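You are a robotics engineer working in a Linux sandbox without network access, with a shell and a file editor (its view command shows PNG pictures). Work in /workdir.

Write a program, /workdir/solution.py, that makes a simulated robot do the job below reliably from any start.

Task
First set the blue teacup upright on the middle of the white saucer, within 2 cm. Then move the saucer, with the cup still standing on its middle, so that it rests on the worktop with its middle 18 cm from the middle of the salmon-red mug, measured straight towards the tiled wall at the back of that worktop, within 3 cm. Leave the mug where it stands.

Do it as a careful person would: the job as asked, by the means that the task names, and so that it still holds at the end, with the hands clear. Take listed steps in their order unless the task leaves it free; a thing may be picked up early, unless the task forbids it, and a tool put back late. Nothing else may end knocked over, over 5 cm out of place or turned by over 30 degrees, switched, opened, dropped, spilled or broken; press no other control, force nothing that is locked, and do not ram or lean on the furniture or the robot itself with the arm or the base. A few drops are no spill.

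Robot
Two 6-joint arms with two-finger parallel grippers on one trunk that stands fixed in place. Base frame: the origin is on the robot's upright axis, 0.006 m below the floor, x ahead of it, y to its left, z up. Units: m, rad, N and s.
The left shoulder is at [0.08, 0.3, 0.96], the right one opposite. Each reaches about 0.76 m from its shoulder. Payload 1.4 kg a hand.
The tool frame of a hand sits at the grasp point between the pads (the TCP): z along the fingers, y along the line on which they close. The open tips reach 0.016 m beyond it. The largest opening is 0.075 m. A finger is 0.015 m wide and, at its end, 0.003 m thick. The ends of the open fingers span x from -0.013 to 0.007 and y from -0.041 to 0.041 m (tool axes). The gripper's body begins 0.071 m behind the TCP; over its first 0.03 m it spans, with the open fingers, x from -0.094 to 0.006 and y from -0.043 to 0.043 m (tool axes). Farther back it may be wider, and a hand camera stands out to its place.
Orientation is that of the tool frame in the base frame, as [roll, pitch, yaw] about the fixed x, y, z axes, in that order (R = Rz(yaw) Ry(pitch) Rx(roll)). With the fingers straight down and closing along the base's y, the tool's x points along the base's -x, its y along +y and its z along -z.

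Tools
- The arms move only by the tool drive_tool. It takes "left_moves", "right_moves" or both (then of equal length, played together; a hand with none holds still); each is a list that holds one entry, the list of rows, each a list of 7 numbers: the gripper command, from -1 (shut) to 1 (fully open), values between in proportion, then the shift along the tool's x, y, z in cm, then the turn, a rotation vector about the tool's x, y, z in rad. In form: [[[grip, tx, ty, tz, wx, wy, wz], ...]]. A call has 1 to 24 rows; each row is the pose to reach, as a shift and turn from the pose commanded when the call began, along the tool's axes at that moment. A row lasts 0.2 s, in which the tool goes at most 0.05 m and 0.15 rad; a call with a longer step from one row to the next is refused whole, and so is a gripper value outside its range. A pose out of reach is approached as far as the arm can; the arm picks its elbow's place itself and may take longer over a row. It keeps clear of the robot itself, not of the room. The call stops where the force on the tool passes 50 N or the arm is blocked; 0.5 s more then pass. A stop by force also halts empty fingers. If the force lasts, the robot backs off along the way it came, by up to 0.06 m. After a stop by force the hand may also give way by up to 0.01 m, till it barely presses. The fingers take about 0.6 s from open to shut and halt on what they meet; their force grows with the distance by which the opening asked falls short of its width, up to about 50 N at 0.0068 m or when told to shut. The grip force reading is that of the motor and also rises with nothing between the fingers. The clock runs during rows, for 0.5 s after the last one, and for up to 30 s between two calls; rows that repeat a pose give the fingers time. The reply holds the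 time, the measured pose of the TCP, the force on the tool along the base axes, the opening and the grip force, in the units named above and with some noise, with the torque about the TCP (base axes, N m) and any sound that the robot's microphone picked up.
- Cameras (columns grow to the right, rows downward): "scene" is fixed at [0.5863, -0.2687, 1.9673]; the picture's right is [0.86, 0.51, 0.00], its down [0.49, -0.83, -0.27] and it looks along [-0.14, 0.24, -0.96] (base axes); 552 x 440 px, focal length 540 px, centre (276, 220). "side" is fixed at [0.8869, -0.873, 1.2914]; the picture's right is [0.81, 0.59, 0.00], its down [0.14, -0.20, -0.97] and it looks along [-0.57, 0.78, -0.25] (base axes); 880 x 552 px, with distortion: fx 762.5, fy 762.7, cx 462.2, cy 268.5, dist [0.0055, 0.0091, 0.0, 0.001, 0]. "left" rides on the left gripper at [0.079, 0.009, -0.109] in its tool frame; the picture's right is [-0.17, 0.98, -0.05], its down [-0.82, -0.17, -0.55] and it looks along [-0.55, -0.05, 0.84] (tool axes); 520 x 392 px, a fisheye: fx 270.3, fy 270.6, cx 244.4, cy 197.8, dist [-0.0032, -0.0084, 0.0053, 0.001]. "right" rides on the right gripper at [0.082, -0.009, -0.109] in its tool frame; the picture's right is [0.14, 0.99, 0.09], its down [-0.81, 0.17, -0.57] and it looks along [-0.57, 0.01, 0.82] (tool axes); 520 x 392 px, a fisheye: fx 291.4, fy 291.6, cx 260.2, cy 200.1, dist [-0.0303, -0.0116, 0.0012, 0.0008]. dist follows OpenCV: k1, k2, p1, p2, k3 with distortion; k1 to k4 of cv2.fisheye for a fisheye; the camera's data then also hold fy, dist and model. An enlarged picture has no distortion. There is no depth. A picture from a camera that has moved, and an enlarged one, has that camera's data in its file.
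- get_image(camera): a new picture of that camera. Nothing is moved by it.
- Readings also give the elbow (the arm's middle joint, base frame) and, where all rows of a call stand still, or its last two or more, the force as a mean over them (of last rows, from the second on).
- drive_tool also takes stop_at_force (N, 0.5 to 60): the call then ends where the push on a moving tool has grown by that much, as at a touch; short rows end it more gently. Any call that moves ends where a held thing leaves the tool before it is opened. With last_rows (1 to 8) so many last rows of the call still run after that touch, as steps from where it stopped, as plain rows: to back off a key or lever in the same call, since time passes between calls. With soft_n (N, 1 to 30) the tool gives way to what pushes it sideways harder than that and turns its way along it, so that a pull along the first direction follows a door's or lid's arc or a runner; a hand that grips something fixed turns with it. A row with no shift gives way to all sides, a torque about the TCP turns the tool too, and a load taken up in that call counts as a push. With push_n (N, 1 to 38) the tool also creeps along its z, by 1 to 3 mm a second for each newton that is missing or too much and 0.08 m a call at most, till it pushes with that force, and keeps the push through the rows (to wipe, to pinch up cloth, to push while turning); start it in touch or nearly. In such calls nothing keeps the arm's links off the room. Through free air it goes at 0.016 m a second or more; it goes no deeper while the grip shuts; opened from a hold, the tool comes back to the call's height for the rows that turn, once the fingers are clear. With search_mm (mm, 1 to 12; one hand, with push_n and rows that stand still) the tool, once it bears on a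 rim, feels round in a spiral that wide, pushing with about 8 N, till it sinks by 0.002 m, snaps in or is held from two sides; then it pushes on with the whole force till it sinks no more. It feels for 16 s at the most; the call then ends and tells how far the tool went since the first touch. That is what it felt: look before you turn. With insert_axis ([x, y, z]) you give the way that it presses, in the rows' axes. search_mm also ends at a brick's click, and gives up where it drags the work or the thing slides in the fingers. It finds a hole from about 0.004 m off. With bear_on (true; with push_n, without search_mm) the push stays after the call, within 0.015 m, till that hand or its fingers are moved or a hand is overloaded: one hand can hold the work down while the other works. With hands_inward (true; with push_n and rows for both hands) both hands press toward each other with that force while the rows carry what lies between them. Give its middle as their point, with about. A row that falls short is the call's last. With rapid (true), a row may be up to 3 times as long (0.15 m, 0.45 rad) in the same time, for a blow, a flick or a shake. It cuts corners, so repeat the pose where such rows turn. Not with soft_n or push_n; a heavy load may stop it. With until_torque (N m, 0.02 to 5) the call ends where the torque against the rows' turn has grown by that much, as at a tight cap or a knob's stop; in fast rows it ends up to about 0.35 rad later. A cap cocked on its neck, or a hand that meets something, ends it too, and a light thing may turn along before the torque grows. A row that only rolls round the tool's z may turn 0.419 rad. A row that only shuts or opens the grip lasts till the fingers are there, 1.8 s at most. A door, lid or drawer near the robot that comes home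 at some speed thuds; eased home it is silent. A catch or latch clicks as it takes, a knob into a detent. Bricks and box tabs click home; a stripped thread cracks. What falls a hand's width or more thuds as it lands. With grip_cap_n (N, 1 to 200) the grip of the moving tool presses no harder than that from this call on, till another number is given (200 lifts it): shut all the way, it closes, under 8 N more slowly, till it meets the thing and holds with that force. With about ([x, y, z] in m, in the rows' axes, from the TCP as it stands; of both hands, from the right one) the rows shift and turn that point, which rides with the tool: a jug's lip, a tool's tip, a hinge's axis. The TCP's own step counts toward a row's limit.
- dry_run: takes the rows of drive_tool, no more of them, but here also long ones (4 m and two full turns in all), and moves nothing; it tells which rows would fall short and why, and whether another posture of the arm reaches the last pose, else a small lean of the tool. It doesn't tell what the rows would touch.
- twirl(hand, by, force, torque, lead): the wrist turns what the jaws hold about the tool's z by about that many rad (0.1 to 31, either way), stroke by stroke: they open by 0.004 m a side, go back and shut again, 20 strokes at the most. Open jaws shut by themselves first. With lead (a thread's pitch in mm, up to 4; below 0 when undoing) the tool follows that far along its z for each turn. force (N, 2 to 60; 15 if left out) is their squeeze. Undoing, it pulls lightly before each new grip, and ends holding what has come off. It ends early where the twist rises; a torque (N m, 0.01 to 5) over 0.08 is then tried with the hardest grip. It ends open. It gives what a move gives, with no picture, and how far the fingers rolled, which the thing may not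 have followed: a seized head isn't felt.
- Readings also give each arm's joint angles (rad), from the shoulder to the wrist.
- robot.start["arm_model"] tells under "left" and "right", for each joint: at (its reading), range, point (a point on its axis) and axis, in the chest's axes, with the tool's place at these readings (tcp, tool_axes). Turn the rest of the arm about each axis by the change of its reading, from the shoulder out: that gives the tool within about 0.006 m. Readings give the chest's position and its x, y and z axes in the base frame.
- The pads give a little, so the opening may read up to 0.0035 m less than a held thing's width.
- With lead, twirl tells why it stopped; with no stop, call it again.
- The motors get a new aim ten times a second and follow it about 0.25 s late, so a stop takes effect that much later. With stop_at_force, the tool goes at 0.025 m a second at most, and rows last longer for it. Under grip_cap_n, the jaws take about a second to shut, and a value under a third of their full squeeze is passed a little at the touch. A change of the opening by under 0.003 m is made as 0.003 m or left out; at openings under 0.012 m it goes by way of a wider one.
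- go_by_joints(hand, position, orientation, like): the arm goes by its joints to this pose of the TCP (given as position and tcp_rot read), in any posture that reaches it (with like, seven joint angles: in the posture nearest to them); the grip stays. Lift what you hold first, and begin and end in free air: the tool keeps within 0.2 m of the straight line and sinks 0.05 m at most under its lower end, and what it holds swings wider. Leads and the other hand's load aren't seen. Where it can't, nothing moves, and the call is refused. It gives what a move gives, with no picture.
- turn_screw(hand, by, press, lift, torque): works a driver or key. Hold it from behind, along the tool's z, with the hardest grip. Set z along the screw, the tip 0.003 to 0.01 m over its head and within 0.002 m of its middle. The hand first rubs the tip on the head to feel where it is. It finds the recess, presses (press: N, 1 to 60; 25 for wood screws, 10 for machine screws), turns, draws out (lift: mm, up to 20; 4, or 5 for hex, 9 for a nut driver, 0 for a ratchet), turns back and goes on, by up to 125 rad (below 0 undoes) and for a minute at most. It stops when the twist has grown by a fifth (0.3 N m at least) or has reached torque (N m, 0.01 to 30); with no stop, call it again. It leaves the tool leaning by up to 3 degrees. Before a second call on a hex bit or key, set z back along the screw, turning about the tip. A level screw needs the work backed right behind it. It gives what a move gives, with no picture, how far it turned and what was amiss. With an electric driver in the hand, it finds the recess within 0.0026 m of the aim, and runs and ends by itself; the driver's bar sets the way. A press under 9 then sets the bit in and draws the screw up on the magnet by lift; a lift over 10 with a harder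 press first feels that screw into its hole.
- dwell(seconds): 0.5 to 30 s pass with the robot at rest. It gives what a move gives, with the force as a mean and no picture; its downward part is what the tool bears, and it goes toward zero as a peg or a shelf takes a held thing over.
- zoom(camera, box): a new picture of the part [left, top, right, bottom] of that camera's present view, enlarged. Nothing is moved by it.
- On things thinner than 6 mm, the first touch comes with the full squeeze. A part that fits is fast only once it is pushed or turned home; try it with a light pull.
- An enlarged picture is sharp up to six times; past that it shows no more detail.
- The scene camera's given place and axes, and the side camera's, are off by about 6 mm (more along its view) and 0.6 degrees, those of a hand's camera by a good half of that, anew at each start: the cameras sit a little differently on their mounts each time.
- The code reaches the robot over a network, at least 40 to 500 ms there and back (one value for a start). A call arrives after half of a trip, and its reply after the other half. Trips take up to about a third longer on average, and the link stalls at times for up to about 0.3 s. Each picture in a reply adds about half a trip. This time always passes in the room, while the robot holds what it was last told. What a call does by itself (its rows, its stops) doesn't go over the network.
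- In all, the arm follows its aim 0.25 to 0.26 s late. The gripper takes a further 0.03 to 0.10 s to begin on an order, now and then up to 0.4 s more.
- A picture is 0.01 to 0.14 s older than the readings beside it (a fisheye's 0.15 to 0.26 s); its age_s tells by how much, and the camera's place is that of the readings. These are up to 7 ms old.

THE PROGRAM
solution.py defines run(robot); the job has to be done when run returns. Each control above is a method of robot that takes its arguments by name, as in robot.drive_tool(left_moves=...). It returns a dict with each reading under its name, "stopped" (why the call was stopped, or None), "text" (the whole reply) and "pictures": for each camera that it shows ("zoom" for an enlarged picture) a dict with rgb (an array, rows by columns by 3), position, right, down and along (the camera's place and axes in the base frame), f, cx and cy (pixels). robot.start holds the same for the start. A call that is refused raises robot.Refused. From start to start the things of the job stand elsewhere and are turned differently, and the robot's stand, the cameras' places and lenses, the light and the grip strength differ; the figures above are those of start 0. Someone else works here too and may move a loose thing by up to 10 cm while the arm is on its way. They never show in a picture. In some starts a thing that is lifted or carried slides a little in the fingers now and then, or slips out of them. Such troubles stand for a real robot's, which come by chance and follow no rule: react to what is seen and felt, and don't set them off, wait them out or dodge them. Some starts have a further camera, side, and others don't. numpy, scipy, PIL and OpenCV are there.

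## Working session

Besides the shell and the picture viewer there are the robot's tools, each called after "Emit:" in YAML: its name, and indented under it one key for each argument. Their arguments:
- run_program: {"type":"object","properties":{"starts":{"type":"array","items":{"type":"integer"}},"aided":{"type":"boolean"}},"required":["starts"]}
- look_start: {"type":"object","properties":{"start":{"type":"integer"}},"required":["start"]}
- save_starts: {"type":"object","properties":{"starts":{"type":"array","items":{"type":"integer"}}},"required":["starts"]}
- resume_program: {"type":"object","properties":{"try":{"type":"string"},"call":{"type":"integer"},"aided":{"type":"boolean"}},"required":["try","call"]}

Start 0 reads:
clock: 0.0
left_position: [0.3054, 0.2996, 1.0326]
left_tcp_rot: [3.136, -0.002, 3.131]
left_contact_force: [-0.3, -1.1, 0.2]
left_ft_torque: [0.02, 0.01, -0.03]
left_opening: 0.075
left_grasp_force: 0.0
left_joint angles: [0.005, 0.086, 0.0, 1.527, 1.531, 1.576, -0.005]
left_elbow: [0.103, 0.3002, 1.2229]
right_position: [0.2367, -0.4626, 1.0343]
right_tcp_rot: [-3.133, -0.002, 3.136]
right_contact_force: [0.0, 0.5, -0.8]
right_ft_torque: [-0.03, 0.0, -0.01]
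right_opening: 0.075
right_grasp_force: 0.1
right_joint angles: [-0.632, 0.024, 0.0, 1.585, 1.529, 1.578, -0.627]
right_elbow: [0.0811, -0.316, 1.2239]
chest position: [-0.0001, -0.0001, 0.9601]
chest axes: [[1.0, 0.0, 0.0], [0.0, 1.0, 0.0], [0.0, 0.0, 1.0]]
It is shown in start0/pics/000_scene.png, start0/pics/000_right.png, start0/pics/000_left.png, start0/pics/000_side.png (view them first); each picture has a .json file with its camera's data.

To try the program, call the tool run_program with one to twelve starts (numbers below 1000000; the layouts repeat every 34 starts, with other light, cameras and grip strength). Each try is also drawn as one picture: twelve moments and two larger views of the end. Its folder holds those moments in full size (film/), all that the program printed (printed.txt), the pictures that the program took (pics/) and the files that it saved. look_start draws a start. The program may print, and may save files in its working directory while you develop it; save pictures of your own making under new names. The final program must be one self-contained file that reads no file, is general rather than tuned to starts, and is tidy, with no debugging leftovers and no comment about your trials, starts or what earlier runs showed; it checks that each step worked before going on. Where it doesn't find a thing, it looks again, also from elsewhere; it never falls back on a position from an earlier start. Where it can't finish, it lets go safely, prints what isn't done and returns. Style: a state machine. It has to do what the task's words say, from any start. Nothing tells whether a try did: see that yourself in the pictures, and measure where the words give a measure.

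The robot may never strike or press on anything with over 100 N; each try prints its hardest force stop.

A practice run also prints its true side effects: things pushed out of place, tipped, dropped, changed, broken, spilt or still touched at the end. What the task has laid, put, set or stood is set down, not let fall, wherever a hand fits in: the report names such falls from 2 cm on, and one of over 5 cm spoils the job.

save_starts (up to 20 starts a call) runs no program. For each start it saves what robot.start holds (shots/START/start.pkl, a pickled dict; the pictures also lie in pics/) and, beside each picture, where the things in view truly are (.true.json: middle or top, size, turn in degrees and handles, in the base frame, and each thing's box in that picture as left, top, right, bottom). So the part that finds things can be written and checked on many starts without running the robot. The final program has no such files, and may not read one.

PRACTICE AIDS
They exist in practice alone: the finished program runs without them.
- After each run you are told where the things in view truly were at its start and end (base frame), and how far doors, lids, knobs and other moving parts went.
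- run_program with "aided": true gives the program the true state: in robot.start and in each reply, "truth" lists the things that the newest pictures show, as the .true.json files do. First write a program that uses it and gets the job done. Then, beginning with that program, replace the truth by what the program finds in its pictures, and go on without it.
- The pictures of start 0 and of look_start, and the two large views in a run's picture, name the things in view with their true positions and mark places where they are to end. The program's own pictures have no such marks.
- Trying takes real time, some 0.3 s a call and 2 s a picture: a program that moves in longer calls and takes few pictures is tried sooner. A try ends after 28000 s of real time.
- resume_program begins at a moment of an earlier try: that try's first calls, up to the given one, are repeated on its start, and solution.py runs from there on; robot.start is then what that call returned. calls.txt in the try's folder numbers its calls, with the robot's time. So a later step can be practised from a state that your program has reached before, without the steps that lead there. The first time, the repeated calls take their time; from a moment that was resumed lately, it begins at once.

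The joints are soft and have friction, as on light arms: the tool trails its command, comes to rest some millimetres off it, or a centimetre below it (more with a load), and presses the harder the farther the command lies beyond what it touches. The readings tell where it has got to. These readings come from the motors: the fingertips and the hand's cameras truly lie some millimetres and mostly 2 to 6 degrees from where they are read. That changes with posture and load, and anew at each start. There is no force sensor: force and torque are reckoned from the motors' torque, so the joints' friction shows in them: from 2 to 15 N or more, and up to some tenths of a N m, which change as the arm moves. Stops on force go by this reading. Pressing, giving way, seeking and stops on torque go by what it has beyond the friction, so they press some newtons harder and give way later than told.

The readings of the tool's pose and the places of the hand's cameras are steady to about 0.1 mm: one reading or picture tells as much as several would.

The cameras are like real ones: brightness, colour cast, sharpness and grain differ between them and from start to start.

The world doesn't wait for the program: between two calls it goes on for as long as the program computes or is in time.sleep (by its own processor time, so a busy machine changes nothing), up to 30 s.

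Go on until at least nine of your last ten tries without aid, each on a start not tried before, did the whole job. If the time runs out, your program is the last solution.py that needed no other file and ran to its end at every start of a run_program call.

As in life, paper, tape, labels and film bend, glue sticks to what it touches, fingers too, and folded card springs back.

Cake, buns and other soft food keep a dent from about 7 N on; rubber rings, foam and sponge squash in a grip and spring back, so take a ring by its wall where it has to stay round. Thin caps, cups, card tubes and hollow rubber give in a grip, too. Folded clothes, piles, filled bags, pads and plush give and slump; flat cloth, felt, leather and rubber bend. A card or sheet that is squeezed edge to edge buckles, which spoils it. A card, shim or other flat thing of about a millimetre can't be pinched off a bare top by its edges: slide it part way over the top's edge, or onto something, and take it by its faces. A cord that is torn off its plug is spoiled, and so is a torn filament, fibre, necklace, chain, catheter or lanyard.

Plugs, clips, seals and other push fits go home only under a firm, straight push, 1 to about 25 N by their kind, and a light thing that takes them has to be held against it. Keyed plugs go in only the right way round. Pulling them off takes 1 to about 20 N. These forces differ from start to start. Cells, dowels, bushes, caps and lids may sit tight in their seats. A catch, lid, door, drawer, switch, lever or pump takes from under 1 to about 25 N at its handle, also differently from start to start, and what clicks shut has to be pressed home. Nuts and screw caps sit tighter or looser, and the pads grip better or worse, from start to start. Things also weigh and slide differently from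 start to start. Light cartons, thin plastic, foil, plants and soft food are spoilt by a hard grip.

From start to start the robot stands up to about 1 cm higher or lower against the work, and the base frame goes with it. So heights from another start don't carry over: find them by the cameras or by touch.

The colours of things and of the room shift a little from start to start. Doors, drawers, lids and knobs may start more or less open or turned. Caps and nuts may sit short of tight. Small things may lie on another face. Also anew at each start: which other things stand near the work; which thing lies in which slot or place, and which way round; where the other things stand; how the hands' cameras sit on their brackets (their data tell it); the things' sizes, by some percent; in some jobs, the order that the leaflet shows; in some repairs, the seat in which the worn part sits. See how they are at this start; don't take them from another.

```bash
cd /workdir; ls -laR . | head -50; for f in start0/pics/*.json; do echo $f; cat $f; echo; done; nproc; python -c "import cv2, scipy, numpy; print(cv2.__version__, scipy.__version__, numpy.__version__)"
```

```text
.:
total 16
drwxr-xr-x  4 agent agent 4096 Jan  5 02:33 .
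drwxr-xr-x 22 root  root  4096 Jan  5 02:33 ..
drwxr-xr-x  2 agent agent 4096 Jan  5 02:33 pics
drwxr-xr-x  3 agent agent 4096 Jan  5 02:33 start0

./pics:
total 8
drwxr-xr-x 2 agent agent 4096 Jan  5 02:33 .
drwxr-xr-x 4 agent agent 4096 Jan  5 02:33 ..

./start0:
total 12
drwxr-xr-x 3 agent agent 4096 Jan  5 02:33 .
drwxr-xr-x 4 agent agent 4096 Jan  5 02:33 ..
drwxr-xr-x 2 agent agent 4096 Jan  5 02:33 pics

./start0/pics:
total 1520
drwxr-xr-x 2 agent agent   4096 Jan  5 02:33 .
drwxr-xr-x 3 agent agent   4096 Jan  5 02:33 ..
-rw-r--r-- 1 agent agent    274 Jan  1  1970 000_left.json
-rw-r--r-- 1 agent agent 238077 Jan  1  1970 000_left.png
-rw-r--r-- 1 agent agent    277 Jan  1  1970 000_right.json
-rw-r--r-- 1 agent agent 318092 Jan  1  1970 000_right.png
-rw-r--r-- 1 agent agent    197 Jan  1  1970 000_scene.json
-rw-r--r-- 1 agent agent 392693 Jan  1  1970 000_scene.png
-rw-r--r-- 1 agent agent    270 Jan  1  1970 000_side.json
-rw-r--r-- 1 agent agent 576275 Jan  1  1970 000_side.png
start0/pics/000_left.json
{"position": [0.2279, 0.3079, 1.1411], "right": [0.1792, 0.9824, 0.0534], "down": [0.8195, -0.179, 0.5444], "along": [0.5443, -0.0538, -0.8371], "f": 270.3, "cx": 244.4, "cy": 197.8, "fy": 270.6, "dist": [-0.0032, -0.0084, 0.0053, 0.001], "model": "fisheye", "age_s": 0.168}
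start0/pics/000_right.json
{"position": [0.1554, -0.4717, 1.1447], "right": [-0.1371, 0.9858, -0.0963], "down": [0.8083, 0.1676, 0.5643], "along": [0.5725, -0.0004, -0.8199], "f": 291.4, "cx": 260.2, "cy": 200.1, "fy": 291.6, "dist": [-0.0303, -0.0116, 0.0012, 0.0008], "model": "fisheye", "age_s": 0.18}
start0/pics/000_scene.json
{"position": [0.5863, -0.2687, 1.9673], "right": [0.8627, 0.5058, 0.0], "down": [0.4865, -0.8297, -0.2736], "along": [-0.1384, 0.236, -0.9618], "f": 540.2, "cx": 276.0, "cy": 220.0, "age_s": 0.091}
start0/pics/000_side.json
{"position": [0.8869, -0.873, 1.2914], "right": [0.8079, 0.5893, 0.0], "down": [0.1446, -0.1983, -0.9694], "along": [-0.5713, 0.7832, -0.2454], "f": 762.5, "cx": 462.2, "cy": 268.5, "fy": 762.7, "dist": [0.0055, 0.0091, 0.0, 0.001, 0], "model": "radial", "age_s": 0.088}
2
4.12.0 1.16.1 2.3.5
```

View /workdir/start0/pics/000_scene.png

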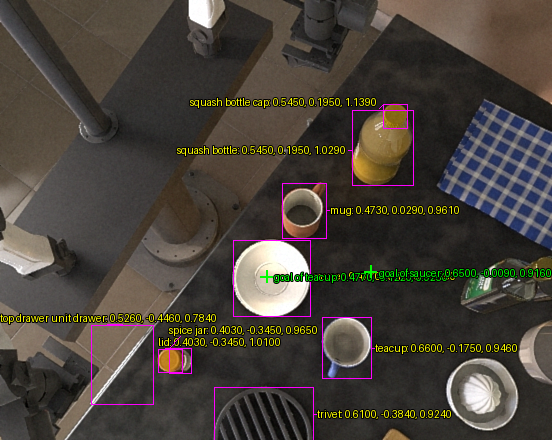

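View /workdir/start0/pics/000_right.png

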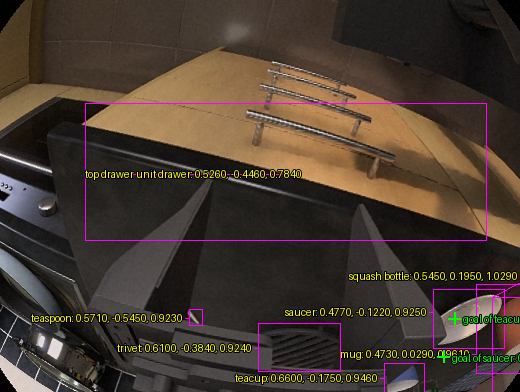

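View /workdir/start0/pics/000_left.png

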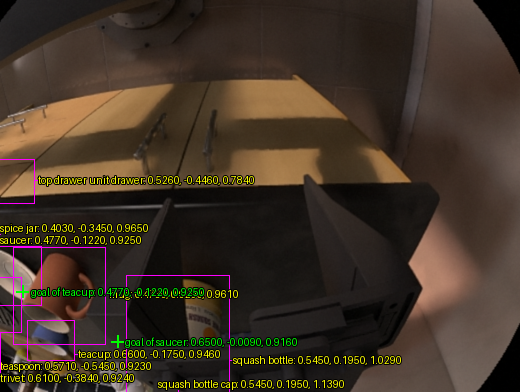

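View /workdir/start0/pics/000_side.png

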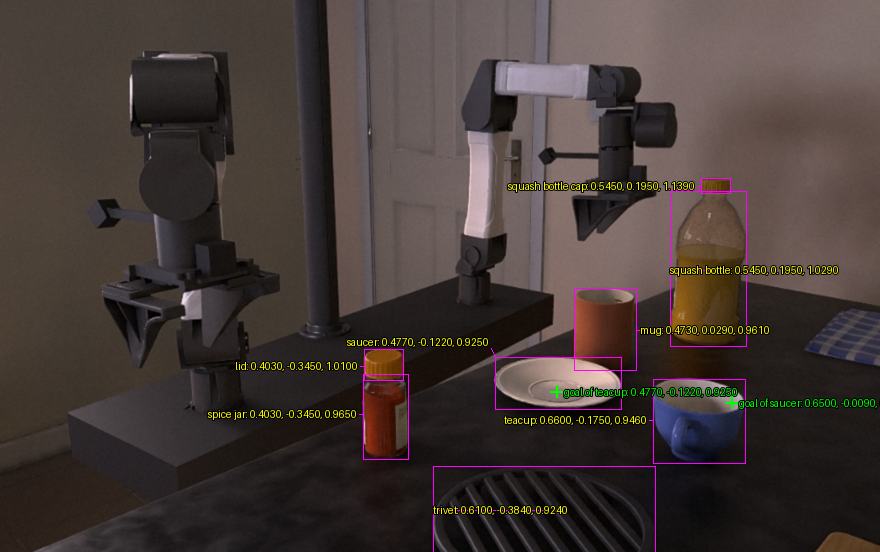

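Emit:
save_starts:
  starts: [0,1,2,3,4,5,6,7,8,9,10,11,12,13,14,15,16,17,18,19]

```text
shots/0: start.pkl, pics/000_scene.true.json, pics/000_right.true.json, pics/000_left.true.json, pics/000_side.true.json
shots/1: start.pkl, pics/000_scene.true.json, pics/000_right.true.json, pics/000_left.true.json, pics/000_side.true.json
shots/2: start.pkl, pics/000_scene.true.json, pics/000_right.true.json, pics/000_left.true.json, pics/000_side.true.json
shots/3: start.pkl, pics/000_scene.true.json, pics/000_right.true.json, pics/000_left.true.json, pics/000_side.true.json
shots/4: start.pkl, pics/000_scene.true.json, pics/000_right.true.json, pics/000_left.true.json, pics/000_side.true.json
shots/5: start.pkl, pics/000_scene.true.json, pics/000_right.true.json, pics/000_left.true.json, pics/000_side.true.json
shots/6: start.pkl, pics/000_scene.true.json, pics/000_right.true.json, pics/000_left.true.json, pics/000_side.true.json
shots/7: start.pkl, pics/000_scene.true.json, pics/000_right.true.json, pics/000_left.true.json, pics/000_side.true.json
shots/8: start.pkl, pics/000_scene.true.json, pics/000_right.true.json, pics/000_left.true.json, pics/000_side.true.json
shots/9: start.pkl, pics/000_scene.true.json, pics/000_right.true.json, pics/000_left.true.json, pics/000_side.true.json
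shots/10: start.pkl, pics/000_scene.true.json, pics/000_right.true.json, pics/000_left.true.json, pics/000_side.true.json
shots/11: start.pkl, pics/000_scene.true.json, pics/000_right.true.json, pics/000_left.true.json, pics/000_side.true.json
shots/12: start.pkl, pics/000_scene.true.json, pics/000_right.true.json, pics/000_left.true.json, pics/000_side.true.json
shots/13: start.pkl, pics/000_scene.true.json, pics/000_right.true.json, pics/000_left.true.json, pics/000_side.true.json
shots/14: start.pkl, pics/000_scene.true.json, pics/000_right.true.json, pics/000_left.true.json, pics/000_side.true.json
shots/15: start.pkl, pics/000_scene.true.json, pics/000_right.true.json, pics/000_left.true.json, pics/000_side.true.json
shots/16: start.pkl, pics/000_scene.true.json, pics/000_right.true.json, pics/000_left.true.json, pics/000_side.true.json
shots/17: start.pkl, pics/000_scene.true.json, pics/000_right.true.json, pics/000_left.true.json, pics/000_side.true.json
shots/18: start.pkl, pics/000_scene.true.json, pics/000_right.true.json, pics/000_left.true.json, pics/000_side.true.json
shots/19: start.pkl, pics/000_scene.true.json, pics/000_right.true.json, pics/000_left.true.json, pics/000_side.true.json
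```

```bash
cd /workdir; ls -R shots | head -40; cat shots/0/pics/*scene.true.json
```

```text
shots:
0
1
10
11
12
13
14
15
16
17
18
19
2
3
4
5
6
7
8
9

shots/0:
pics
start.pkl

shots/0/pics:
000_left.json
000_left.png
000_left.true.json
000_right.json
000_right.png
000_right.true.json
000_scene.json
000_scene.png
000_scene.true.json
000_side.json
000_side.png
000_side.true.json

{"time_s": 0.0, "things": [{"name": "teacup", "centre": [0.66, -0.175, 0.946], "size": [0.112, 0.086, 0.062], "yaw": -86.0, "tilt": 0, "foot_top_z": [0.915, 0.977], "handles": [[0.663, -0.227, 0.956]], "box": [322, 317, 371, 378]}, {"name": "saucer", "centre": [0.477, -0.122, 0.925], "size": [0.15, 0.148, 0.02], "yaw": -28.0, "tilt": 0, "foot_top_z": [0.915, 0.935], "box": [233, 240, 310, 316]}, {"name": "deep worktop", "top": [0.881, -0.154, 0.916], "size": [1.24, 0.54], "yaw": -97.0}, {"name": "lid", "centre": [0.403, -0.345, 1.01], "size": [0.039, 0.039, 0.018], "yaw": -160.0, "tilt": 0, "foot_top_z": [1.001, 1.019], "box": [158, 349, 182, 372]}, {"name": "spice jar", "centre": [0.403, -0.345, 0.965], "size": [0.043, 0.043, 0.1], "yaw": -160.0, "tilt": 0, "foot_top_z": [0.915, 1.015], "box": [169, 348, 191, 373]}, {"name": "squash bottle", "centre": [0.545, 0.195, 1.029], "size": [0.096, 0.094, 0.228], "yaw": -151.0, "tilt": 0, "foot_top_z": [0.915, 1.143], "box": [352, 110, 413, 185]}, {"name": "squash bottle cap", "centre": [0.545, 0.195, 1.139], "size": [0.038, 0.038, 0.016], "yaw": -151.0, "tilt": 0, "foot_top_z": [1.131, 1.147], "box": [383, 104, 407, 128]}, {"name": "mug", "centre": [0.473, 0.029, 0.961], "size": [0.112, 0.075, 0.092], "yaw": 83.0, "tilt": 0, "foot_top_z": [0.915, 1.007], "handles": [[0.479, 0.081, 0.969]], "box": [282, 183, 326, 238]}, {"name": "teaspoon", "centre":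 [0.571, -0.545, 0.923], "size": [0.14, 0.029, 0.014], "yaw": 34.0, "tilt": 0, "foot_top_z": [0.915, 0.93], "handles": [[0.555, -0.555, 0.922]]}, {"name": "top drawer unit drawer", "centre": [0.526, -0.446, 0.784], "handles": [[0.283, -0.418, 0.802]], "moves": "slides", "axis": [-0.99, 0.12, 0.0], "now": 0.0, "shut_open": [0.0, 0.475], "box": [91, 325, 153, 404]}, {"name": "trivet", "centre": [0.61, -0.384, 0.924], "size": [0.18, 0.18, 0.018], "yaw": -37.0, "tilt": 0, "foot_top_z": [0.915, 0.933], "box": [214, 387, 313, 440]}]}
```

Emit:
save_starts:
  starts: [20,21,22,23,24,25,26,27,28,29,30,31,32,33,34,35,36,37,38,39]

```text
shots/20: start.pkl, pics/000_scene.true.json, pics/000_right.true.json, pics/000_left.true.json, pics/000_side.true.json
shots/21: start.pkl, pics/000_scene.true.json, pics/000_right.true.json, pics/000_left.true.json, pics/000_side.true.json
shots/22: start.pkl, pics/000_scene.true.json, pics/000_right.true.json, pics/000_left.true.json, pics/000_side.true.json
shots/23: start.pkl, pics/000_scene.true.json, pics/000_right.true.json, pics/000_left.true.json, pics/000_side.true.json
shots/24: start.pkl, pics/000_scene.true.json, pics/000_right.true.json, pics/000_left.true.json, pics/000_side.true.json
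shots/25: start.pkl, pics/000_scene.true.json, pics/000_right.true.json, pics/000_left.true.json, pics/000_side.true.json
shots/26: start.pkl, pics/000_scene.true.json, pics/000_right.true.json, pics/000_left.true.json, pics/000_side.true.json
shots/27: start.pkl, pics/000_scene.true.json, pics/000_right.true.json, pics/000_left.true.json, pics/000_side.true.json
shots/28: start.pkl, pics/000_scene.true.json, pics/000_right.true.json, pics/000_left.true.json, pics/000_side.true.json
shots/29: start.pkl, pics/000_scene.true.json, pics/000_right.true.json, pics/000_left.true.json, pics/000_side.true.json
shots/30: start.pkl, pics/000_scene.true.json, pics/000_right.true.json, pics/000_left.true.json, pics/000_side.true.json
shots/31: start.pkl, pics/000_scene.true.json, pics/000_right.true.json, pics/000_left.true.json, pics/000_side.true.json
shots/32: start.pkl, pics/000_scene.true.json, pics/000_right.true.json, pics/000_left.true.json, pics/000_side.true.json
shots/33: start.pkl, pics/000_scene.true.json, pics/000_right.true.json, pics/000_left.true.json, pics/000_side.true.json
shots/34: start.pkl, pics/000_scene.true.json, pics/000_right.true.json, pics/000_left.true.json, pics/000_side.true.json
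shots/35: start.pkl, pics/000_scene.true.json, pics/000_right.true.json, pics/000_left.true.json, pics/000_side.true.json
shots/36: start.pkl, pics/000_scene.true.json, pics/000_right.true.json, pics/000_left.true.json, pics/000_side.true.json
shots/37: start.pkl, pics/000_scene.true.json, pics/000_right.true.json, pics/000_left.true.json, pics/000_side.true.json
shots/38: start.pkl, pics/000_scene.true.json, pics/000_right.true.json, pics/000_left.true.json, pics/000_side.true.json
shots/39: start.pkl, pics/000_scene.true.json, pics/000_right.true.json, pics/000_left.true.json, pics/000_side.true.json
```

```bash
cd /workdir; cat > summ.py <<'E'
import json,glob,pickle,sys,os
import numpy as np
for s in sorted(int(x) for x in os.listdir('shots')):
    th={}
    for f in glob.glob(f'shots/{s}/pics/*.true.json'):
        for t in json.load(open(f))['things']: th[t['name']]=t
    sc=[t['name'] for t in json.load(open(f'shots/{s}/pics/000_scene.true.json'))['things'] if 'box' in t]
    print(s, 'side' if os.path.exists(f'shots/{s}/pics/000_side.png') else 'NOSIDE')
    for n in ['teacup','saucer','mug']:
        t=th.get(n); print('   ',n,t['centre'],t['size'],t['yaw'],t['foot_top_z'], n in sc)
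    for n,t in th.items():
        if 'worktop' in n: print('   ',t)
    print('   ',[n for n in th if n not in ('teacup','saucer','mug')])
E
python summ.py; python -c "
import pickle
d=pickle.load(open('shots/0/start.pkl','rb'))
for k,v in d.items():
    if k!='pictures': print(k,repr(v))
print({k:{a:b for a,b in v.items() if a!='rgb'} for k,v in d['pictures'].items()})
"
```

```text
0 side
    teacup [0.66, -0.175, 0.946] [0.112, 0.086, 0.062] -86.0 [0.915, 0.977] True
    saucer [0.477, -0.122, 0.925] [0.15, 0.148, 0.02] -28.0 [0.915, 0.935] True
    mug [0.473, 0.029, 0.961] [0.112, 0.075, 0.092] 83.0 [0.915, 1.007] True
    {'name': 'deep worktop', 'top': [0.881, -0.154, 0.916], 'size': [1.24, 0.54], 'yaw': -97.0}
    ['deep worktop', 'lid', 'spice jar', 'squash bottle', 'squash bottle cap', 'teaspoon', 'top drawer unit drawer', 'trivet']
1 side
    teacup [0.646, -0.166, 0.942] [0.112, 0.086, 0.062] -106.0 [0.911, 0.973] True
    saucer [0.517, -0.26, 0.921] [0.15, 0.148, 0.02] 96.0 [0.911, 0.931] True
    mug [0.478, -0.009, 0.96] [0.12, 0.081, 0.098] 89.0 [0.911, 1.009] True
    {'name': 'deep worktop', 'top': [0.893, -0.079, 0.911], 'size': [1.24, 0.54], 'yaw': -91.0}
    ['deep worktop', 'olive oil bottle', 'top drawer unit drawer', 'spice jar', 'lid', 'left crockery cupboard door', 'second drawer unit drawer', 'trivet', 'right crockery cupboard door']
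2 side
    teacup [0.704, -0.182, 0.937] [0.112, 0.086, 0.062] -84.0 [0.906, 0.968] True
    saucer [0.527, -0.077, 0.916] [0.15, 0.148, 0.02] -92.0 [0.906, 0.926] True
    mug [0.429, 0.193, 0.956] [0.124, 0.083, 0.101] 87.0 [0.906, 1.007] True
    {'name': 'deep worktop', 'top': [0.858, -0.111, 0.906], 'size': [1.24, 0.54], 'yaw': -93.0}
    ['deep worktop', 'teaspoon', 'top drawer unit drawer', 'trivet']
3 side
    teacup [0.744, 0.012, 0.942] [0.112, 0.086, 0.062] -71.0 [0.911, 0.973] True
    saucer [0.507, -0.114, 0.921] [0.15, 0.148, 0.02] 55.0 [0.911, 0.931] True
    mug [0.494, 0.202, 0.963] [0.125, 0.084, 0.102] 89.0 [0.911, 1.014] True
    {'name': 'deep worktop', 'top': [0.912, 0.044, 0.912], 'size': [1.24, 0.54], 'yaw': -91.0}
    ['deep worktop', 'top drawer unit drawer', 'condiment bottle', 'second drawer unit drawer', 'teaspoon', 'lid', 'right crockery cupboard door', 'trivet', 'left crockery cupboard door']
4 side
    teacup [0.653, -0.133, 0.938] [0.112, 0.086, 0.062] -87.0 [0.907, 0.969] True
    saucer [0.514, -0.128, 0.917] [0.15, 0.148, 0.02] 103.0 [0.907, 0.927] True
    mug [0.504, 0.213, 0.956] [0.118, 0.08, 0.097] 85.0 [0.907, 1.004] True
    {'name': 'deep worktop', 'top': [0.926, -0.082, 0.907], 'size': [1.24, 0.54], 'yaw': -95.0}
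    ['deep worktop', 'top drawer unit drawer', 'box grater', 'second drawer unit drawer', 'trivet', 'left crockery cupboard door', 'side plate', 'right crockery cupboard door', 'teaspoon']
5 side
    teacup [0.694, -0.073, 0.933] [0.112, 0.086, 0.062] -107.0 [0.902, 0.964] True
    saucer [0.459, -0.083, 0.912] [0.15, 0.148, 0.02] -145.0 [0.902, 0.922] True
    mug [0.411, 0.213, 0.952] [0.122, 0.082, 0.1] 90.0 [0.902, 1.002] True
    {'name': 'deep worktop', 'top': [0.851, -0.07, 0.902], 'size': [1.24, 0.54], 'yaw': -90.0}
    ['deep worktop', 'lid', 'spice jar', 'condiment bottle', 'teaspoon', 'top drawer unit drawer', 'juice glass']
6 side
    teacup [0.631, -0.105, 0.948] [0.112, 0.086, 0.062] -103.0 [0.917, 0.979] True
    saucer [0.489, -0.125, 0.927] [0.15, 0.148, 0.02] 170.0 [0.917, 0.937] True
    mug [0.48, 0.124, 0.967] [0.124, 0.084, 0.102] 85.0 [0.917, 1.018] True
    {'name': 'deep worktop', 'top': [0.861, -0.048, 0.917], 'size': [1.24, 0.54], 'yaw': -95.0}
    ['deep worktop', 'lid', 'spice jar', 'beer bottle', 'beer bottle cap', 'juice glass', 'top drawer unit drawer', 'teaspoon']
7 side
    teacup [0.615, -0.1, 0.936] [0.112, 0.086, 0.062] -91.0 [0.905, 0.967] True
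    saucer [0.458, -0.203, 0.915] [0.15, 0.148, 0.02] 13.0 [0.905, 0.925] True
    mug [0.408, -0.012, 0.954] [0.12, 0.081, 0.098] 89.0 [0.905, 1.003] True
    {'name': 'deep worktop', 'top': [0.843, -0.099, 0.905], 'size': [1.24, 0.54], 'yaw': -91.0}
    ['deep worktop', 'top drawer unit drawer', 'teaspoon', 'trivet']
8 side
    teacup [0.686, 0.004, 0.938] [0.112, 0.086, 0.062] -89.0 [0.907, 0.969] True
    saucer [0.511, -0.061, 0.917] [0.15, 0.148, 0.02] -16.0 [0.907, 0.927] True
    mug [0.489, 0.219, 0.956] [0.121, 0.082, 0.1] 90.0 [0.907, 1.006] True
    {'name': 'deep worktop', 'top': [0.902, -0.02, 0.907], 'size': [1.24, 0.54], 'yaw': -90.0}
    ['deep worktop', 'box grater', 'top drawer unit drawer', 'second drawer unit drawer', 'left crockery cupboard door', 'trivet', 'right crockery cupboard door', 'juice glass']
9 side
    teacup [0.642, -0.028, 0.934] [0.112, 0.086, 0.062] -90.0 [0.903, 0.965] True
    saucer [0.468, -0.052, 0.913] [0.15, 0.148, 0.02] 84.0 [0.903, 0.923] True
    mug [0.429, 0.179, 0.951] [0.117, 0.079, 0.096] 90.0 [0.903, 0.999] True
    {'name': 'deep worktop', 'top': [0.836, -0.047, 0.903], 'size': [1.24, 0.54], 'yaw': -90.0}
    ['deep worktop', 'top drawer unit drawer', 'teaspoon']
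10 side
    teacup [0.767, -0.023, 0.948] [0.112, 0.086, 0.062] -75.0 [0.917, 0.979] True
    saucer [0.478, -0.047, 0.927] [0.15, 0.148, 0.02] 128.0 [0.917, 0.937] True
    mug [0.404, 0.2, 0.963] [0.113, 0.076, 0.092] 94.0 [0.917, 1.009] True
    {'name': 'deep worktop', 'top': [0.858, 0.012, 0.917], 'size': [1.24, 0.54], 'yaw': -86.0}
    ['deep worktop', 'coffee jar lid', 'coffee jar', 'top drawer unit drawer', 'teaspoon']
11 side
    teacup [0.702, -0.156, 0.942] [0.112, 0.086, 0.062] -82.0 [0.911, 0.973] True
    saucer [0.515, -0.077, 0.921] [0.15, 0.148, 0.02] 27.0 [0.911, 0.931] True
    mug [0.495, 0.116, 0.96] [0.119, 0.08, 0.098] 86.0 [0.911, 1.009] True
    {'name': 'deep worktop', 'top': [0.854, -0.155, 0.911], 'size': [1.24, 0.54], 'yaw': -94.0}
    ['deep worktop', 'top drawer unit drawer', 'teaspoon', 'trivet', 'juice glass']
12 side
    teacup [0.674, -0.165, 0.931] [0.112, 0.086, 0.062] -99.0 [0.9, 0.962] True
    saucer [0.507, -0.144, 0.91] [0.15, 0.148, 0.02] 19.0 [0.9, 0.92] True
    mug [0.444, 0.101, 0.948] [0.118, 0.079, 0.096] 87.0 [0.9, 0.996] True
    {'name': 'deep worktop', 'top': [0.867, -0.118, 0.9], 'size': [1.24, 0.54], 'yaw': -93.0}
    ['deep worktop', 'lid', 'tumbler', 'spice jar', 'top drawer unit drawer', 'teaspoon', 'juice glass']
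13 side
    teacup [0.622, -0.109, 0.945] [0.112, 0.086, 0.062] -88.0 [0.914, 0.976] True
    saucer [0.466, -0.176, 0.924] [0.15, 0.148, 0.02] -121.0 [0.914, 0.934] True
    mug [0.433, 0.037, 0.959] [0.11, 0.074, 0.09] 90.0 [0.914, 1.004] True
    {'name': 'deep worktop', 'top': [0.836, -0.082, 0.914], 'size': [1.24, 0.54], 'yaw': -90.0}
    ['deep worktop', 'box grater', 'olive oil bottle', 'lid', 'teaspoon', 'juice glass', 'top drawer unit drawer', 'trivet']
14 side
    teacup [0.741, -0.053, 0.948] [0.112, 0.086, 0.062] -100.0 [0.917, 0.979] True
    saucer [0.494, -0.103, 0.927] [0.15, 0.148, 0.02] 53.0 [0.917, 0.937] True
    mug [0.441, 0.18, 0.965] [0.117, 0.079, 0.096] 95.0 [0.917, 1.013] True
    {'name': 'deep worktop', 'top': [0.895, -0.044, 0.917], 'size': [1.24, 0.54], 'yaw': -85.0}
    ['deep worktop', 'top drawer unit drawer', 'trivet', 'second drawer unit drawer']
15 side
    teacup [0.664, -0.077, 0.938] [0.112, 0.086, 0.062] -101.0 [0.907, 0.969] True
    saucer [0.501, -0.269, 0.917] [0.15, 0.148, 0.02] -158.0 [0.907, 0.927] True
    mug [0.459, 0.055, 0.951] [0.107, 0.072, 0.088] 86.0 [0.907, 0.995] True
    {'name': 'deep worktop', 'top': [0.89, -0.12, 0.907], 'size': [1.24, 0.54], 'yaw': -94.0}
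    ['deep worktop', 'kitchen roll', 'box grater', 'top drawer unit drawer', 'teaspoon']
16 side
    teacup [0.646, -0.017, 0.949] [0.112, 0.086, 0.062] -94.0 [0.918, 0.98] True
    saucer [0.486, -0.068, 0.928] [0.15, 0.148, 0.02] -100.0 [0.918, 0.938] True
    mug [0.415, 0.17, 0.965] [0.114, 0.077, 0.094] 95.0 [0.918, 1.012] True
    {'name': 'deep worktop', 'top': [0.876, -0.038, 0.918], 'size': [1.24, 0.54], 'yaw': -85.0}
    ['deep worktop', 'bag of flour', 'top drawer unit drawer', 'second drawer unit drawer', 'trivet']
17 side
    teacup [0.705, -0.069, 0.942] [0.112, 0.086, 0.062] -90.0 [0.911, 0.973] True
    saucer [0.504, -0.153, 0.921] [0.15, 0.148, 0.02] -168.0 [0.911, 0.931] True
    mug [0.406, 0.171, 0.957] [0.112, 0.075, 0.092] 90.0 [0.911, 1.003] True
    {'name': 'deep worktop', 'top': [0.852, -0.104, 0.911], 'size': [1.24, 0.54], 'yaw': -90.0}
    ['deep worktop', 'tumbler', 'box grater', 'top drawer unit drawer', 'juice glass', 'teaspoon', 'trivet']
18 side
    teacup [0.675, -0.008, 0.936] [0.112, 0.086, 0.062] -96.0 [0.905, 0.967] True
    saucer [0.477, -0.091, 0.915] [0.15, 0.148, 0.02] -30.0 [0.905, 0.925] True
    mug [0.445, 0.089, 0.955] [0.121, 0.082, 0.099] 84.0 [0.905, 1.005] True
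    {'name': 'deep worktop', 'top': [0.867, -0.065, 0.905], 'size': [1.24, 0.54], 'yaw': -96.0}
    ['deep worktop', 'box grater', 'squash bottle', 'squash bottle cap', 'juice glass', 'top drawer unit drawer', 'teaspoon']
19 side
    teacup [0.755, -0.135, 0.947] [0.112, 0.086, 0.062] -91.0 [0.916, 0.978] True
    saucer [0.522, -0.036, 0.926] [0.15, 0.148, 0.02] -74.0 [0.916, 0.936] True
    mug [0.469, 0.153, 0.963] [0.115, 0.077, 0.094] 93.0 [0.916, 1.01] True
    {'name': 'deep worktop', 'top': [0.914, -0.064, 0.916], 'size': [1.24, 0.54], 'yaw': -87.0}
    ['deep worktop', 'spice jar', 'lid', 'potato masher', 'top drawer unit drawer', 'left crockery cupboard door', 'second drawer unit drawer', 'trivet', 'right crockery cupboard door', 'teaspoon']
20 side
    teacup [0.707, 0.023, 0.948] [0.112, 0.086, 0.062] -88.0 [0.917, 0.979] True
    saucer [0.497, -0.081, 0.927] [0.15, 0.148, 0.02] 61.0 [0.917, 0.937] True
    mug [0.497, 0.198, 0.962] [0.11, 0.074, 0.09] 84.0 [0.917, 1.007] True
    {'name': 'deep worktop', 'top': [0.882, 0.031, 0.917], 'size': [1.24, 0.54], 'yaw': -96.0}
    ['deep worktop', 'condiment bottle', 'lid', 'oven temperature dial', 'juice glass', 'top drawer unit drawer']
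21 side
    teacup [0.671, -0.026, 0.934] [0.112, 0.086, 0.062] -102.0 [0.903, 0.965] True
    saucer [0.515, -0.142, 0.913] [0.15, 0.148, 0.02] 89.0 [0.903, 0.923] True
    mug [0.437, 0.203, 0.952] [0.119, 0.08, 0.098] 96.0 [0.903, 1.001] True
    {'name': 'deep worktop', 'top': [0.874, -0.013, 0.903], 'size': [1.24, 0.54], 'yaw': -84.0}
    ['deep worktop', 'kitchen roll', 'bag of flour', 'top drawer unit drawer', 'second drawer unit drawer', 'trivet', 'teaspoon', 'condiment bottle']
22 side
    teacup [0.698, -0.133, 0.937] [0.112, 0.086, 0.062] -86.0 [0.906, 0.968] True
    saucer [0.477, -0.154, 0.916] [0.15, 0.148, 0.02] 158.0 [0.906, 0.926] True
    mug [0.432, 0.057, 0.951] [0.11, 0.074, 0.09] 86.0 [0.906, 0.996] True
    {'name': 'deep worktop', 'top': [0.866, -0.157, 0.906], 'size': [1.24, 0.54], 'yaw': -94.0}
    ['deep worktop', 'squash bottle', 'squash bottle cap', 'top drawer unit drawer', 'trivet']
23 side
    teacup [0.728, -0.051, 0.94] [0.112, 0.086, 0.062] -82.0 [0.909, 0.971] True
    saucer [0.56, 0.049, 0.919] [0.15, 0.148, 0.02] 169.0 [0.909, 0.929] True
    mug [0.446, 0.243, 0.958] [0.119, 0.08, 0.097] 97.0 [0.909, 1.007] True
    {'name': 'deep worktop', 'top': [0.865, 0.041, 0.91], 'size': [1.24, 0.54], 'yaw': -83.0}
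    ['deep worktop', 'top drawer unit drawer', 'trivet', 'second drawer unit drawer']
24 side
    teacup [0.656, -0.071, 0.948] [0.112, 0.086, 0.062] -104.0 [0.917, 0.979] True
    saucer [0.51, -0.073, 0.927] [0.15, 0.148, 0.02] -86.0 [0.917, 0.937] True
    mug [0.496, 0.193, 0.964] [0.113, 0.076, 0.092] 87.0 [0.917, 1.01] True
    {'name': 'deep worktop', 'top': [0.876, -0.077, 0.917], 'size': [1.24, 0.54], 'yaw': -93.0}
    ['deep worktop', 'top drawer unit drawer', 'juice glass', 'teaspoon']
25 side
    teacup [0.666, -0.081, 0.945] [0.112, 0.086, 0.062] -93.0 [0.914, 0.976] True
    saucer [0.525, -0.107, 0.924] [0.15, 0.148, 0.02] 6.0 [0.914, 0.934] True
    mug [0.43, 0.175, 0.959] [0.109, 0.074, 0.09] 93.0 [0.914, 1.004] True
    {'name': 'deep worktop', 'top': [0.852, -0.051, 0.914], 'size': [1.24, 0.54], 'yaw': -87.0}
    ['deep worktop', 'coffee jar lid', 'coffee jar', 'top drawer unit drawer', 'teaspoon']
26 side
    teacup [0.676, -0.037, 0.945] [0.112, 0.086, 0.062] -98.0 [0.914, 0.976] True
    saucer [0.529, 0.037, 0.924] [0.15, 0.148, 0.02] -84.0 [0.914, 0.934] True
    mug [0.523, 0.214, 0.961] [0.116, 0.078, 0.095] 86.0 [0.914, 1.009] True
    {'name': 'deep worktop', 'top': [0.851, 0.046, 0.914], 'size': [1.24, 0.54], 'yaw': -94.0}
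    ['deep worktop', 'lid', 'spice jar', 'teaspoon', 'juice glass', 'top drawer unit drawer', 'oven temperature dial']
27 side
    teacup [0.669, -0.04, 0.946] [0.112, 0.086, 0.062] -102.0 [0.915, 0.977] True
    saucer [0.483, -0.086, 0.925] [0.15, 0.148, 0.02] 98.0 [0.915, 0.935] True
    mug [0.441, 0.24, 0.961] [0.111, 0.075, 0.091] 90.0 [0.915, 1.006] True
    {'name': 'deep worktop', 'top': [0.836, -0.039, 0.915], 'size': [1.24, 0.54], 'yaw': -90.0}
    ['deep worktop', 'tumbler', 'top drawer unit drawer', 'juice glass', 'teaspoon']
28 side
    teacup [0.724, -0.143, 0.932] [0.112, 0.086, 0.062] -82.0 [0.901, 0.963] True
    saucer [0.564, -0.096, 0.911] [0.15, 0.148, 0.02] -105.0 [0.901, 0.921] True
    mug [0.482, 0.086, 0.945] [0.108, 0.072, 0.088] 85.0 [0.901, 0.989] True
    {'name': 'deep worktop', 'top': [0.857, -0.117, 0.901], 'size': [1.24, 0.54], 'yaw': -95.0}
    ['deep worktop', 'beer bottle', 'lid', 'spice jar', 'beer bottle cap', 'top drawer unit drawer', 'teaspoon', 'trivet']
29 side
    teacup [0.74, 0.056, 0.948] [0.112, 0.086, 0.062] -85.0 [0.917, 0.979] True
    saucer [0.491, -0.045, 0.927] [0.15, 0.148, 0.02] -8.0 [0.917, 0.937] True
    mug [0.487, 0.185, 0.961] [0.108, 0.072, 0.088] 84.0 [0.917, 1.005] True
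    {'name': 'deep worktop', 'top': [0.888, 0.061, 0.917], 'size': [1.24, 0.54], 'yaw': -96.0}
    ['deep worktop', 'beer bottle', 'beer bottle cap', 'olive oil bottle', 'lid', 'juice glass', 'oven temperature dial', 'top drawer unit drawer', 'teaspoon']
30 side
    teacup [0.732, -0.069, 0.94] [0.112, 0.086, 0.062] -95.0 [0.909, 0.971] True
    saucer [0.579, -0.055, 0.919] [0.15, 0.148, 0.02] -61.0 [0.909, 0.929] True
    mug [0.454, 0.219, 0.957] [0.116, 0.078, 0.096] 95.0 [0.909, 1.004] True
    {'name': 'deep worktop', 'top': [0.87, -0.011, 0.909], 'size': [1.24, 0.54], 'yaw': -85.0}
    ['deep worktop', 'squash bottle', 'squash bottle cap', 'top drawer unit drawer', 'trivet', 'second drawer unit drawer', 'teaspoon']
31 side
    teacup [0.663, -0.143, 0.933] [0.112, 0.086, 0.062] -99.0 [0.902, 0.964] True
    saucer [0.511, -0.13, 0.912] [0.15, 0.148, 0.02] 13.0 [0.902, 0.922] True
    mug [0.498, 0.182, 0.953] [0.125, 0.084, 0.102] 87.0 [0.902, 1.004] True
    {'name': 'deep worktop', 'top': [0.859, -0.142, 0.902], 'size': [1.24, 0.54], 'yaw': -93.0}
    ['deep worktop', 'olive oil bottle', 'lid', 'top drawer unit drawer', 'teaspoon', 'trivet']
32 side
    teacup [0.73, -0.011, 0.934] [0.112, 0.086, 0.062] -92.0 [0.903, 0.965] True
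    saucer [0.516, -0.157, 0.913] [0.15, 0.148, 0.02] 164.0 [0.903, 0.923] True
    mug [0.483, 0.052, 0.953] [0.12, 0.081, 0.099] 88.0 [0.903, 1.002] True
    {'name': 'deep worktop', 'top': [0.898, -0.051, 0.904], 'size': [1.24, 0.54], 'yaw': -92.0}
    ['deep worktop', 'squash bottle', 'beer bottle', 'top drawer unit drawer', 'squash bottle cap', 'trivet', 'second drawer unit drawer', 'beer bottle cap', 'left crockery cupboard door', 'right crockery cupboard door']
33 side
    teacup [0.744, -0.037, 0.948] [0.112, 0.086, 0.062] -76.0 [0.917, 0.979] True
    saucer [0.585, -0.03, 0.927] [0.15, 0.148, 0.02] -71.0 [0.917, 0.937] True
    mug [0.484, 0.134, 0.964] [0.113, 0.076, 0.092] 92.0 [0.917, 1.01] True
    {'name': 'deep worktop', 'top': [0.862, 0.052, 0.917], 'size': [1.24, 0.54], 'yaw': -88.0}
    ['deep worktop', 'teaspoon', 'top drawer unit drawer']
34 side
    teacup [0.66, -0.175, 0.946] [0.112, 0.086, 0.062] -86.0 [0.915, 0.977] True
    saucer [0.477, -0.122, 0.925] [0.15, 0.148, 0.02] -28.0 [0.915, 0.935] True
    mug [0.473, 0.029, 0.961] [0.112, 0.075, 0.092] 83.0 [0.915, 1.007] True
    {'name': 'deep worktop', 'top': [0.881, -0.154, 0.916], 'size': [1.24, 0.54], 'yaw': -97.0}
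    ['deep worktop', 'lid', 'spice jar', 'squash bottle', 'squash bottle cap', 'teaspoon', 'top drawer unit drawer', 'trivet', 'juice glass']
35 side
    teacup [0.646, -0.166, 0.942] [0.112, 0.086, 0.062] -106.0 [0.911, 0.973] True
    saucer [0.517, -0.26, 0.921] [0.15, 0.148, 0.02] 96.0 [0.911, 0.931] True
    mug [0.478, -0.009, 0.96] [0.12, 0.081, 0.098] 89.0 [0.911, 1.009] True
    {'name': 'deep worktop', 'top': [0.893, -0.079, 0.911], 'size': [1.24, 0.54], 'yaw': -91.0}
    ['deep worktop', 'olive oil bottle', 'top drawer unit drawer', 'spice jar', 'lid', 'left crockery cupboard door', 'second drawer unit drawer', 'trivet', 'right crockery cupboard door']
36 side
    teacup [0.704, -0.182, 0.937] [0.112, 0.086, 0.062] -84.0 [0.906, 0.968] True
    saucer [0.527, -0.077, 0.916] [0.15, 0.148, 0.02] -92.0 [0.906, 0.926] True
    mug [0.429, 0.193, 0.956] [0.124, 0.083, 0.101] 87.0 [0.906, 1.007] True
    {'name': 'deep worktop', 'top': [0.858, -0.111, 0.906], 'size': [1.24, 0.54], 'yaw': -93.0}
    ['deep worktop', 'teaspoon', 'top drawer unit drawer', 'trivet']
37 side
    teacup [0.744, 0.012, 0.942] [0.112, 0.086, 0.062] -71.0 [0.911, 0.973] True
    saucer [0.507, -0.114, 0.921] [0.15, 0.148, 0.02] 55.0 [0.911, 0.931] True
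    mug [0.494, 0.202, 0.963] [0.125, 0.084, 0.102] 89.0 [0.911, 1.014] True
    {'name': 'deep worktop', 'top': [0.912, 0.044, 0.912], 'size': [1.24, 0.54], 'yaw': -91.0}
    ['deep worktop', 'top drawer unit drawer', 'condiment bottle', 'second drawer unit drawer', 'lid', 'teaspoon', 'right crockery cupboard door', 'trivet', 'left crockery cupboard door']
38 side
    teacup [0.653, -0.133, 0.938] [0.112, 0.086, 0.062] -87.0 [0.907, 0.969] True
    saucer [0.514, -0.128, 0.917] [0.15, 0.148, 0.02] 103.0 [0.907, 0.927] True
    mug [0.504, 0.213, 0.956] [0.118, 0.08, 0.097] 85.0 [0.907, 1.004] True
    {'name': 'deep worktop', 'top': [0.926, -0.082, 0.907], 'size': [1.24, 0.54], 'yaw': -95.0}
    ['deep worktop', 'top drawer unit drawer', 'box grater', 'second drawer unit drawer', 'trivet', 'left crockery cupboard door', 'right crockery cupboard door', 'teaspoon']
39 side
    teacup [0.694, -0.073, 0.933] [0.112, 0.086, 0.062] -107.0 [0.902, 0.964] True
    saucer [0.459, -0.083, 0.912] [0.15, 0.148, 0.02] -145.0 [0.902, 0.922] True
    mug [0.411, 0.213, 0.952] [0.122, 0.082, 0.1] 90.0 [0.902, 1.002] True
    ['lid', 'spice jar', 'condiment bottle', 'teaspoon', 'top drawer unit drawer', 'juice glass']
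stopped None
text 'clock: 0.0\nleft_position: [0.3054, 0.2996, 1.0326]\nleft_tcp_rot: [3.136, -0.002, 3.131]\nleft_contact_force: [-0.3, -1.1, 0.2]\nleft_ft_torque: [0.02, 0.01, -0.03]\nleft_opening: 0.075\nleft_grasp_force: 0.0\nleft_joint angles: [0.005, 0.086, 0.0, 1.527, 1.531, 1.576, -0.005]\nleft_elbow: [0.103, 0.3002, 1.2229]\nright_position: [0.2367, -0.4626, 1.0343]\nright_tcp_rot: [-3.133, -0.002, 3.136]\nright_contact_force: [0.0, 0.5, -0.8]\nright_ft_torque: [-0.03, 0.0, -0.01]\nright_opening: 0.075\nright_grasp_force: 0.1\nright_joint angles: [-0.632, 0.024, 0.0, 1.585, 1.529, 1.578, -0.627]\nright_elbow: [0.0811, -0.316, 1.2239]\nchest position: [-0.0001, -0.0001, 0.9601]\nchest axes: [[1.0, 0.0, 0.0], [0.0, 1.0, 0.0], [0.0, 0.0, 1.0]]'
clock 0.0
left_position [0.3054, 0.2996, 1.0326]
left_tcp_rot [3.136, -0.002, 3.131]
left_contact_force [-0.3, -1.1, 0.2]
left_ft_torque [0.02, 0.01, -0.03]
left_opening 0.075
left_grasp_force 0.0
left_joint angles [0.005, 0.086, 0.0, 1.527, 1.531, 1.576, -0.005]
left_elbow [0.103, 0.3002, 1.2229]
right_position [0.2367, -0.4626, 1.0343]
right_tcp_rot [-3.133, -0.002, 3.136]
right_contact_force [0.0, 0.5, -0.8]
right_ft_torque [-0.03, 0.0, -0.01]
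right_opening 0.075
right_grasp_force 0.1
right_joint angles [-0.632, 0.024, 0.0, 1.585, 1.529, 1.578, -0.627]
right_elbow [0.0811, -0.316, 1.2239]
chest position [-0.0001, -0.0001, 0.9601]
chest axes [[1.0, 0.0, 0.0], [0.0, 1.0, 0.0], [0.0, 0.0, 1.0]]
arm_model {'left': {'at': [0.00541, 0.08535, 0.0, 1.52681, 1.53048, 1.57533, -0.00489], 'range': [[-2.58309, 3.01942], [-1.53589, 2.05949], [0.0, 0.0], [0.03491, 3.05433], [-1.53589, 1.53589], [0.03491, 3.10669], [-2.05949, 2.05949]], 'point': [[0.06, 0.3, -0.0409], [0.08, 0.2999, 0.0], [0.08, 0.2999, 0.0], [0.1025, 0.2997, 0.263], [0.3498, 0.2984, 0.3129], [0.3892, 0.2982, 0.2388], [0.3497, 0.2986, 0.2036]], 'axis': [[0.0, 0.0, -1.0], [0.0054, 1.0, 0.0], [0.0, 0.0, 0.0], [0.0054, 1.0, 0.0], [0.0054, 1.0, 0.0], [1.0, -0.0054, -0.0011], [0.001, -0.0045, 1.0]], 'slides': [False, False, False, False, False, False, False], 'tcp': [0.3055, 0.2996, 0.0726], 'tool_axes': [[-0.9999, 0.0102, 0.0011], [0.0102, 0.9999, 0.0045], [-0.001, 0.0045, -1.0]]}, 'right': {'at': [-0.63129, 0.02409, 0.0, 1.58528, 1.52908, 1.5783, -0.62605], 'range': [[-2.58309, 3.01942], [-1.53589, 2.05949], [0.0, 0.0], [0.03491, 3.05433], [-1.53589, 1.53589], [0.03491, 3.10669], [-2.05949, 2.05949]], 'point': [[0.06, -0.3, -0.0409], [0.0762, -0.3118, 0.0], [0.0762, -0.3118, 0.0], [0.0813, -0.3155, 0.2639], [0.2808, -0.4614, 0.3144], [0.3129, -0.4848, 0.2406], [0.2809, -0.4618, 0.2051]], 'axis': [[0.0, 0.0, 1.0], [0.5901, 0.8073, 0.0], [0.0, 0.0, 0.0], [0.5901, 0.8073, 0.0], [0.5901, 0.8073, 0.0], [-0.8073, 0.5901, -0.0032], [-0.0018, -0.0079, -1.0]], 'slides': [False, False, False, False, False, False, False], 'tcp': [0.2367, -0.4626, 0.0742], 'tool_axes': [[-1.0, 0.0052, 0.0018], [0.0052, 1.0, -0.0079], [-0.0018, -0.0079, -1.0]]}}
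{'scene': {'position': array([ 0.5863, -0.2687,  1.9673]), 'right': array([0.8627, 0.5058, 0.    ]), 'down': array([ 0.4865, -0.8297, -0.2736]), 'along': array([-0.1384,  0.236 , -0.9618]), 'f': 540.2, 'cx': 276.0, 'cy': 220.0, 'age_s': 0.091}, 'right': {'position': array([ 0.1554, -0.4717,  1.1447]), 'right': array([-0.1371,  0.9858, -0.0963]), 'down': array([0.8083, 0.1676, 0.5643]), 'along': array([ 5.725e-01, -4.000e-04, -8.199e-01]), 'f': 291.4, 'cx': 260.2, 'cy': 200.1, 'fy': 291.6, 'dist': array([-0.0303, -0.0116,  0.0012,  0.0008]), 'model': 'fisheye', 'age_s': 0.18}, 'left': {'position': array([0.2279, 0.3079, 1.1411]), 'right': array([0.1792, 0.9824, 0.0534]), 'down': array([ 0.8195, -0.179 ,  0.5444]), 'along': array([ 0.5443, -0.0538, -0.8371]), 'f': 270.3, 'cx': 244.4, 'cy': 197.8, 'fy': 270.6, 'dist': array([-0.0032, -0.0084,  0.0053,  0.001 ]), 'model': 'fisheye', 'age_s': 0.168}, 'side': {'position': array([ 0.8869, -0.873 ,  1.2914]), 'right': array([0.8079, 0.5893, 0.    ]), 'down': array([ 0.1446, -0.1983, -0.9694]), 'along': array([-0.5713,  0.7832, -0.2454]), 'f': 762.5, 'cx': 462.2, 'cy': 268.5, 'fy': 762.7, 'dist': array([0.0055, 0.0091, 0.    , 0.001 , 0.    ]), 'model': 'radial', 'age_s': 0.088}}
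```

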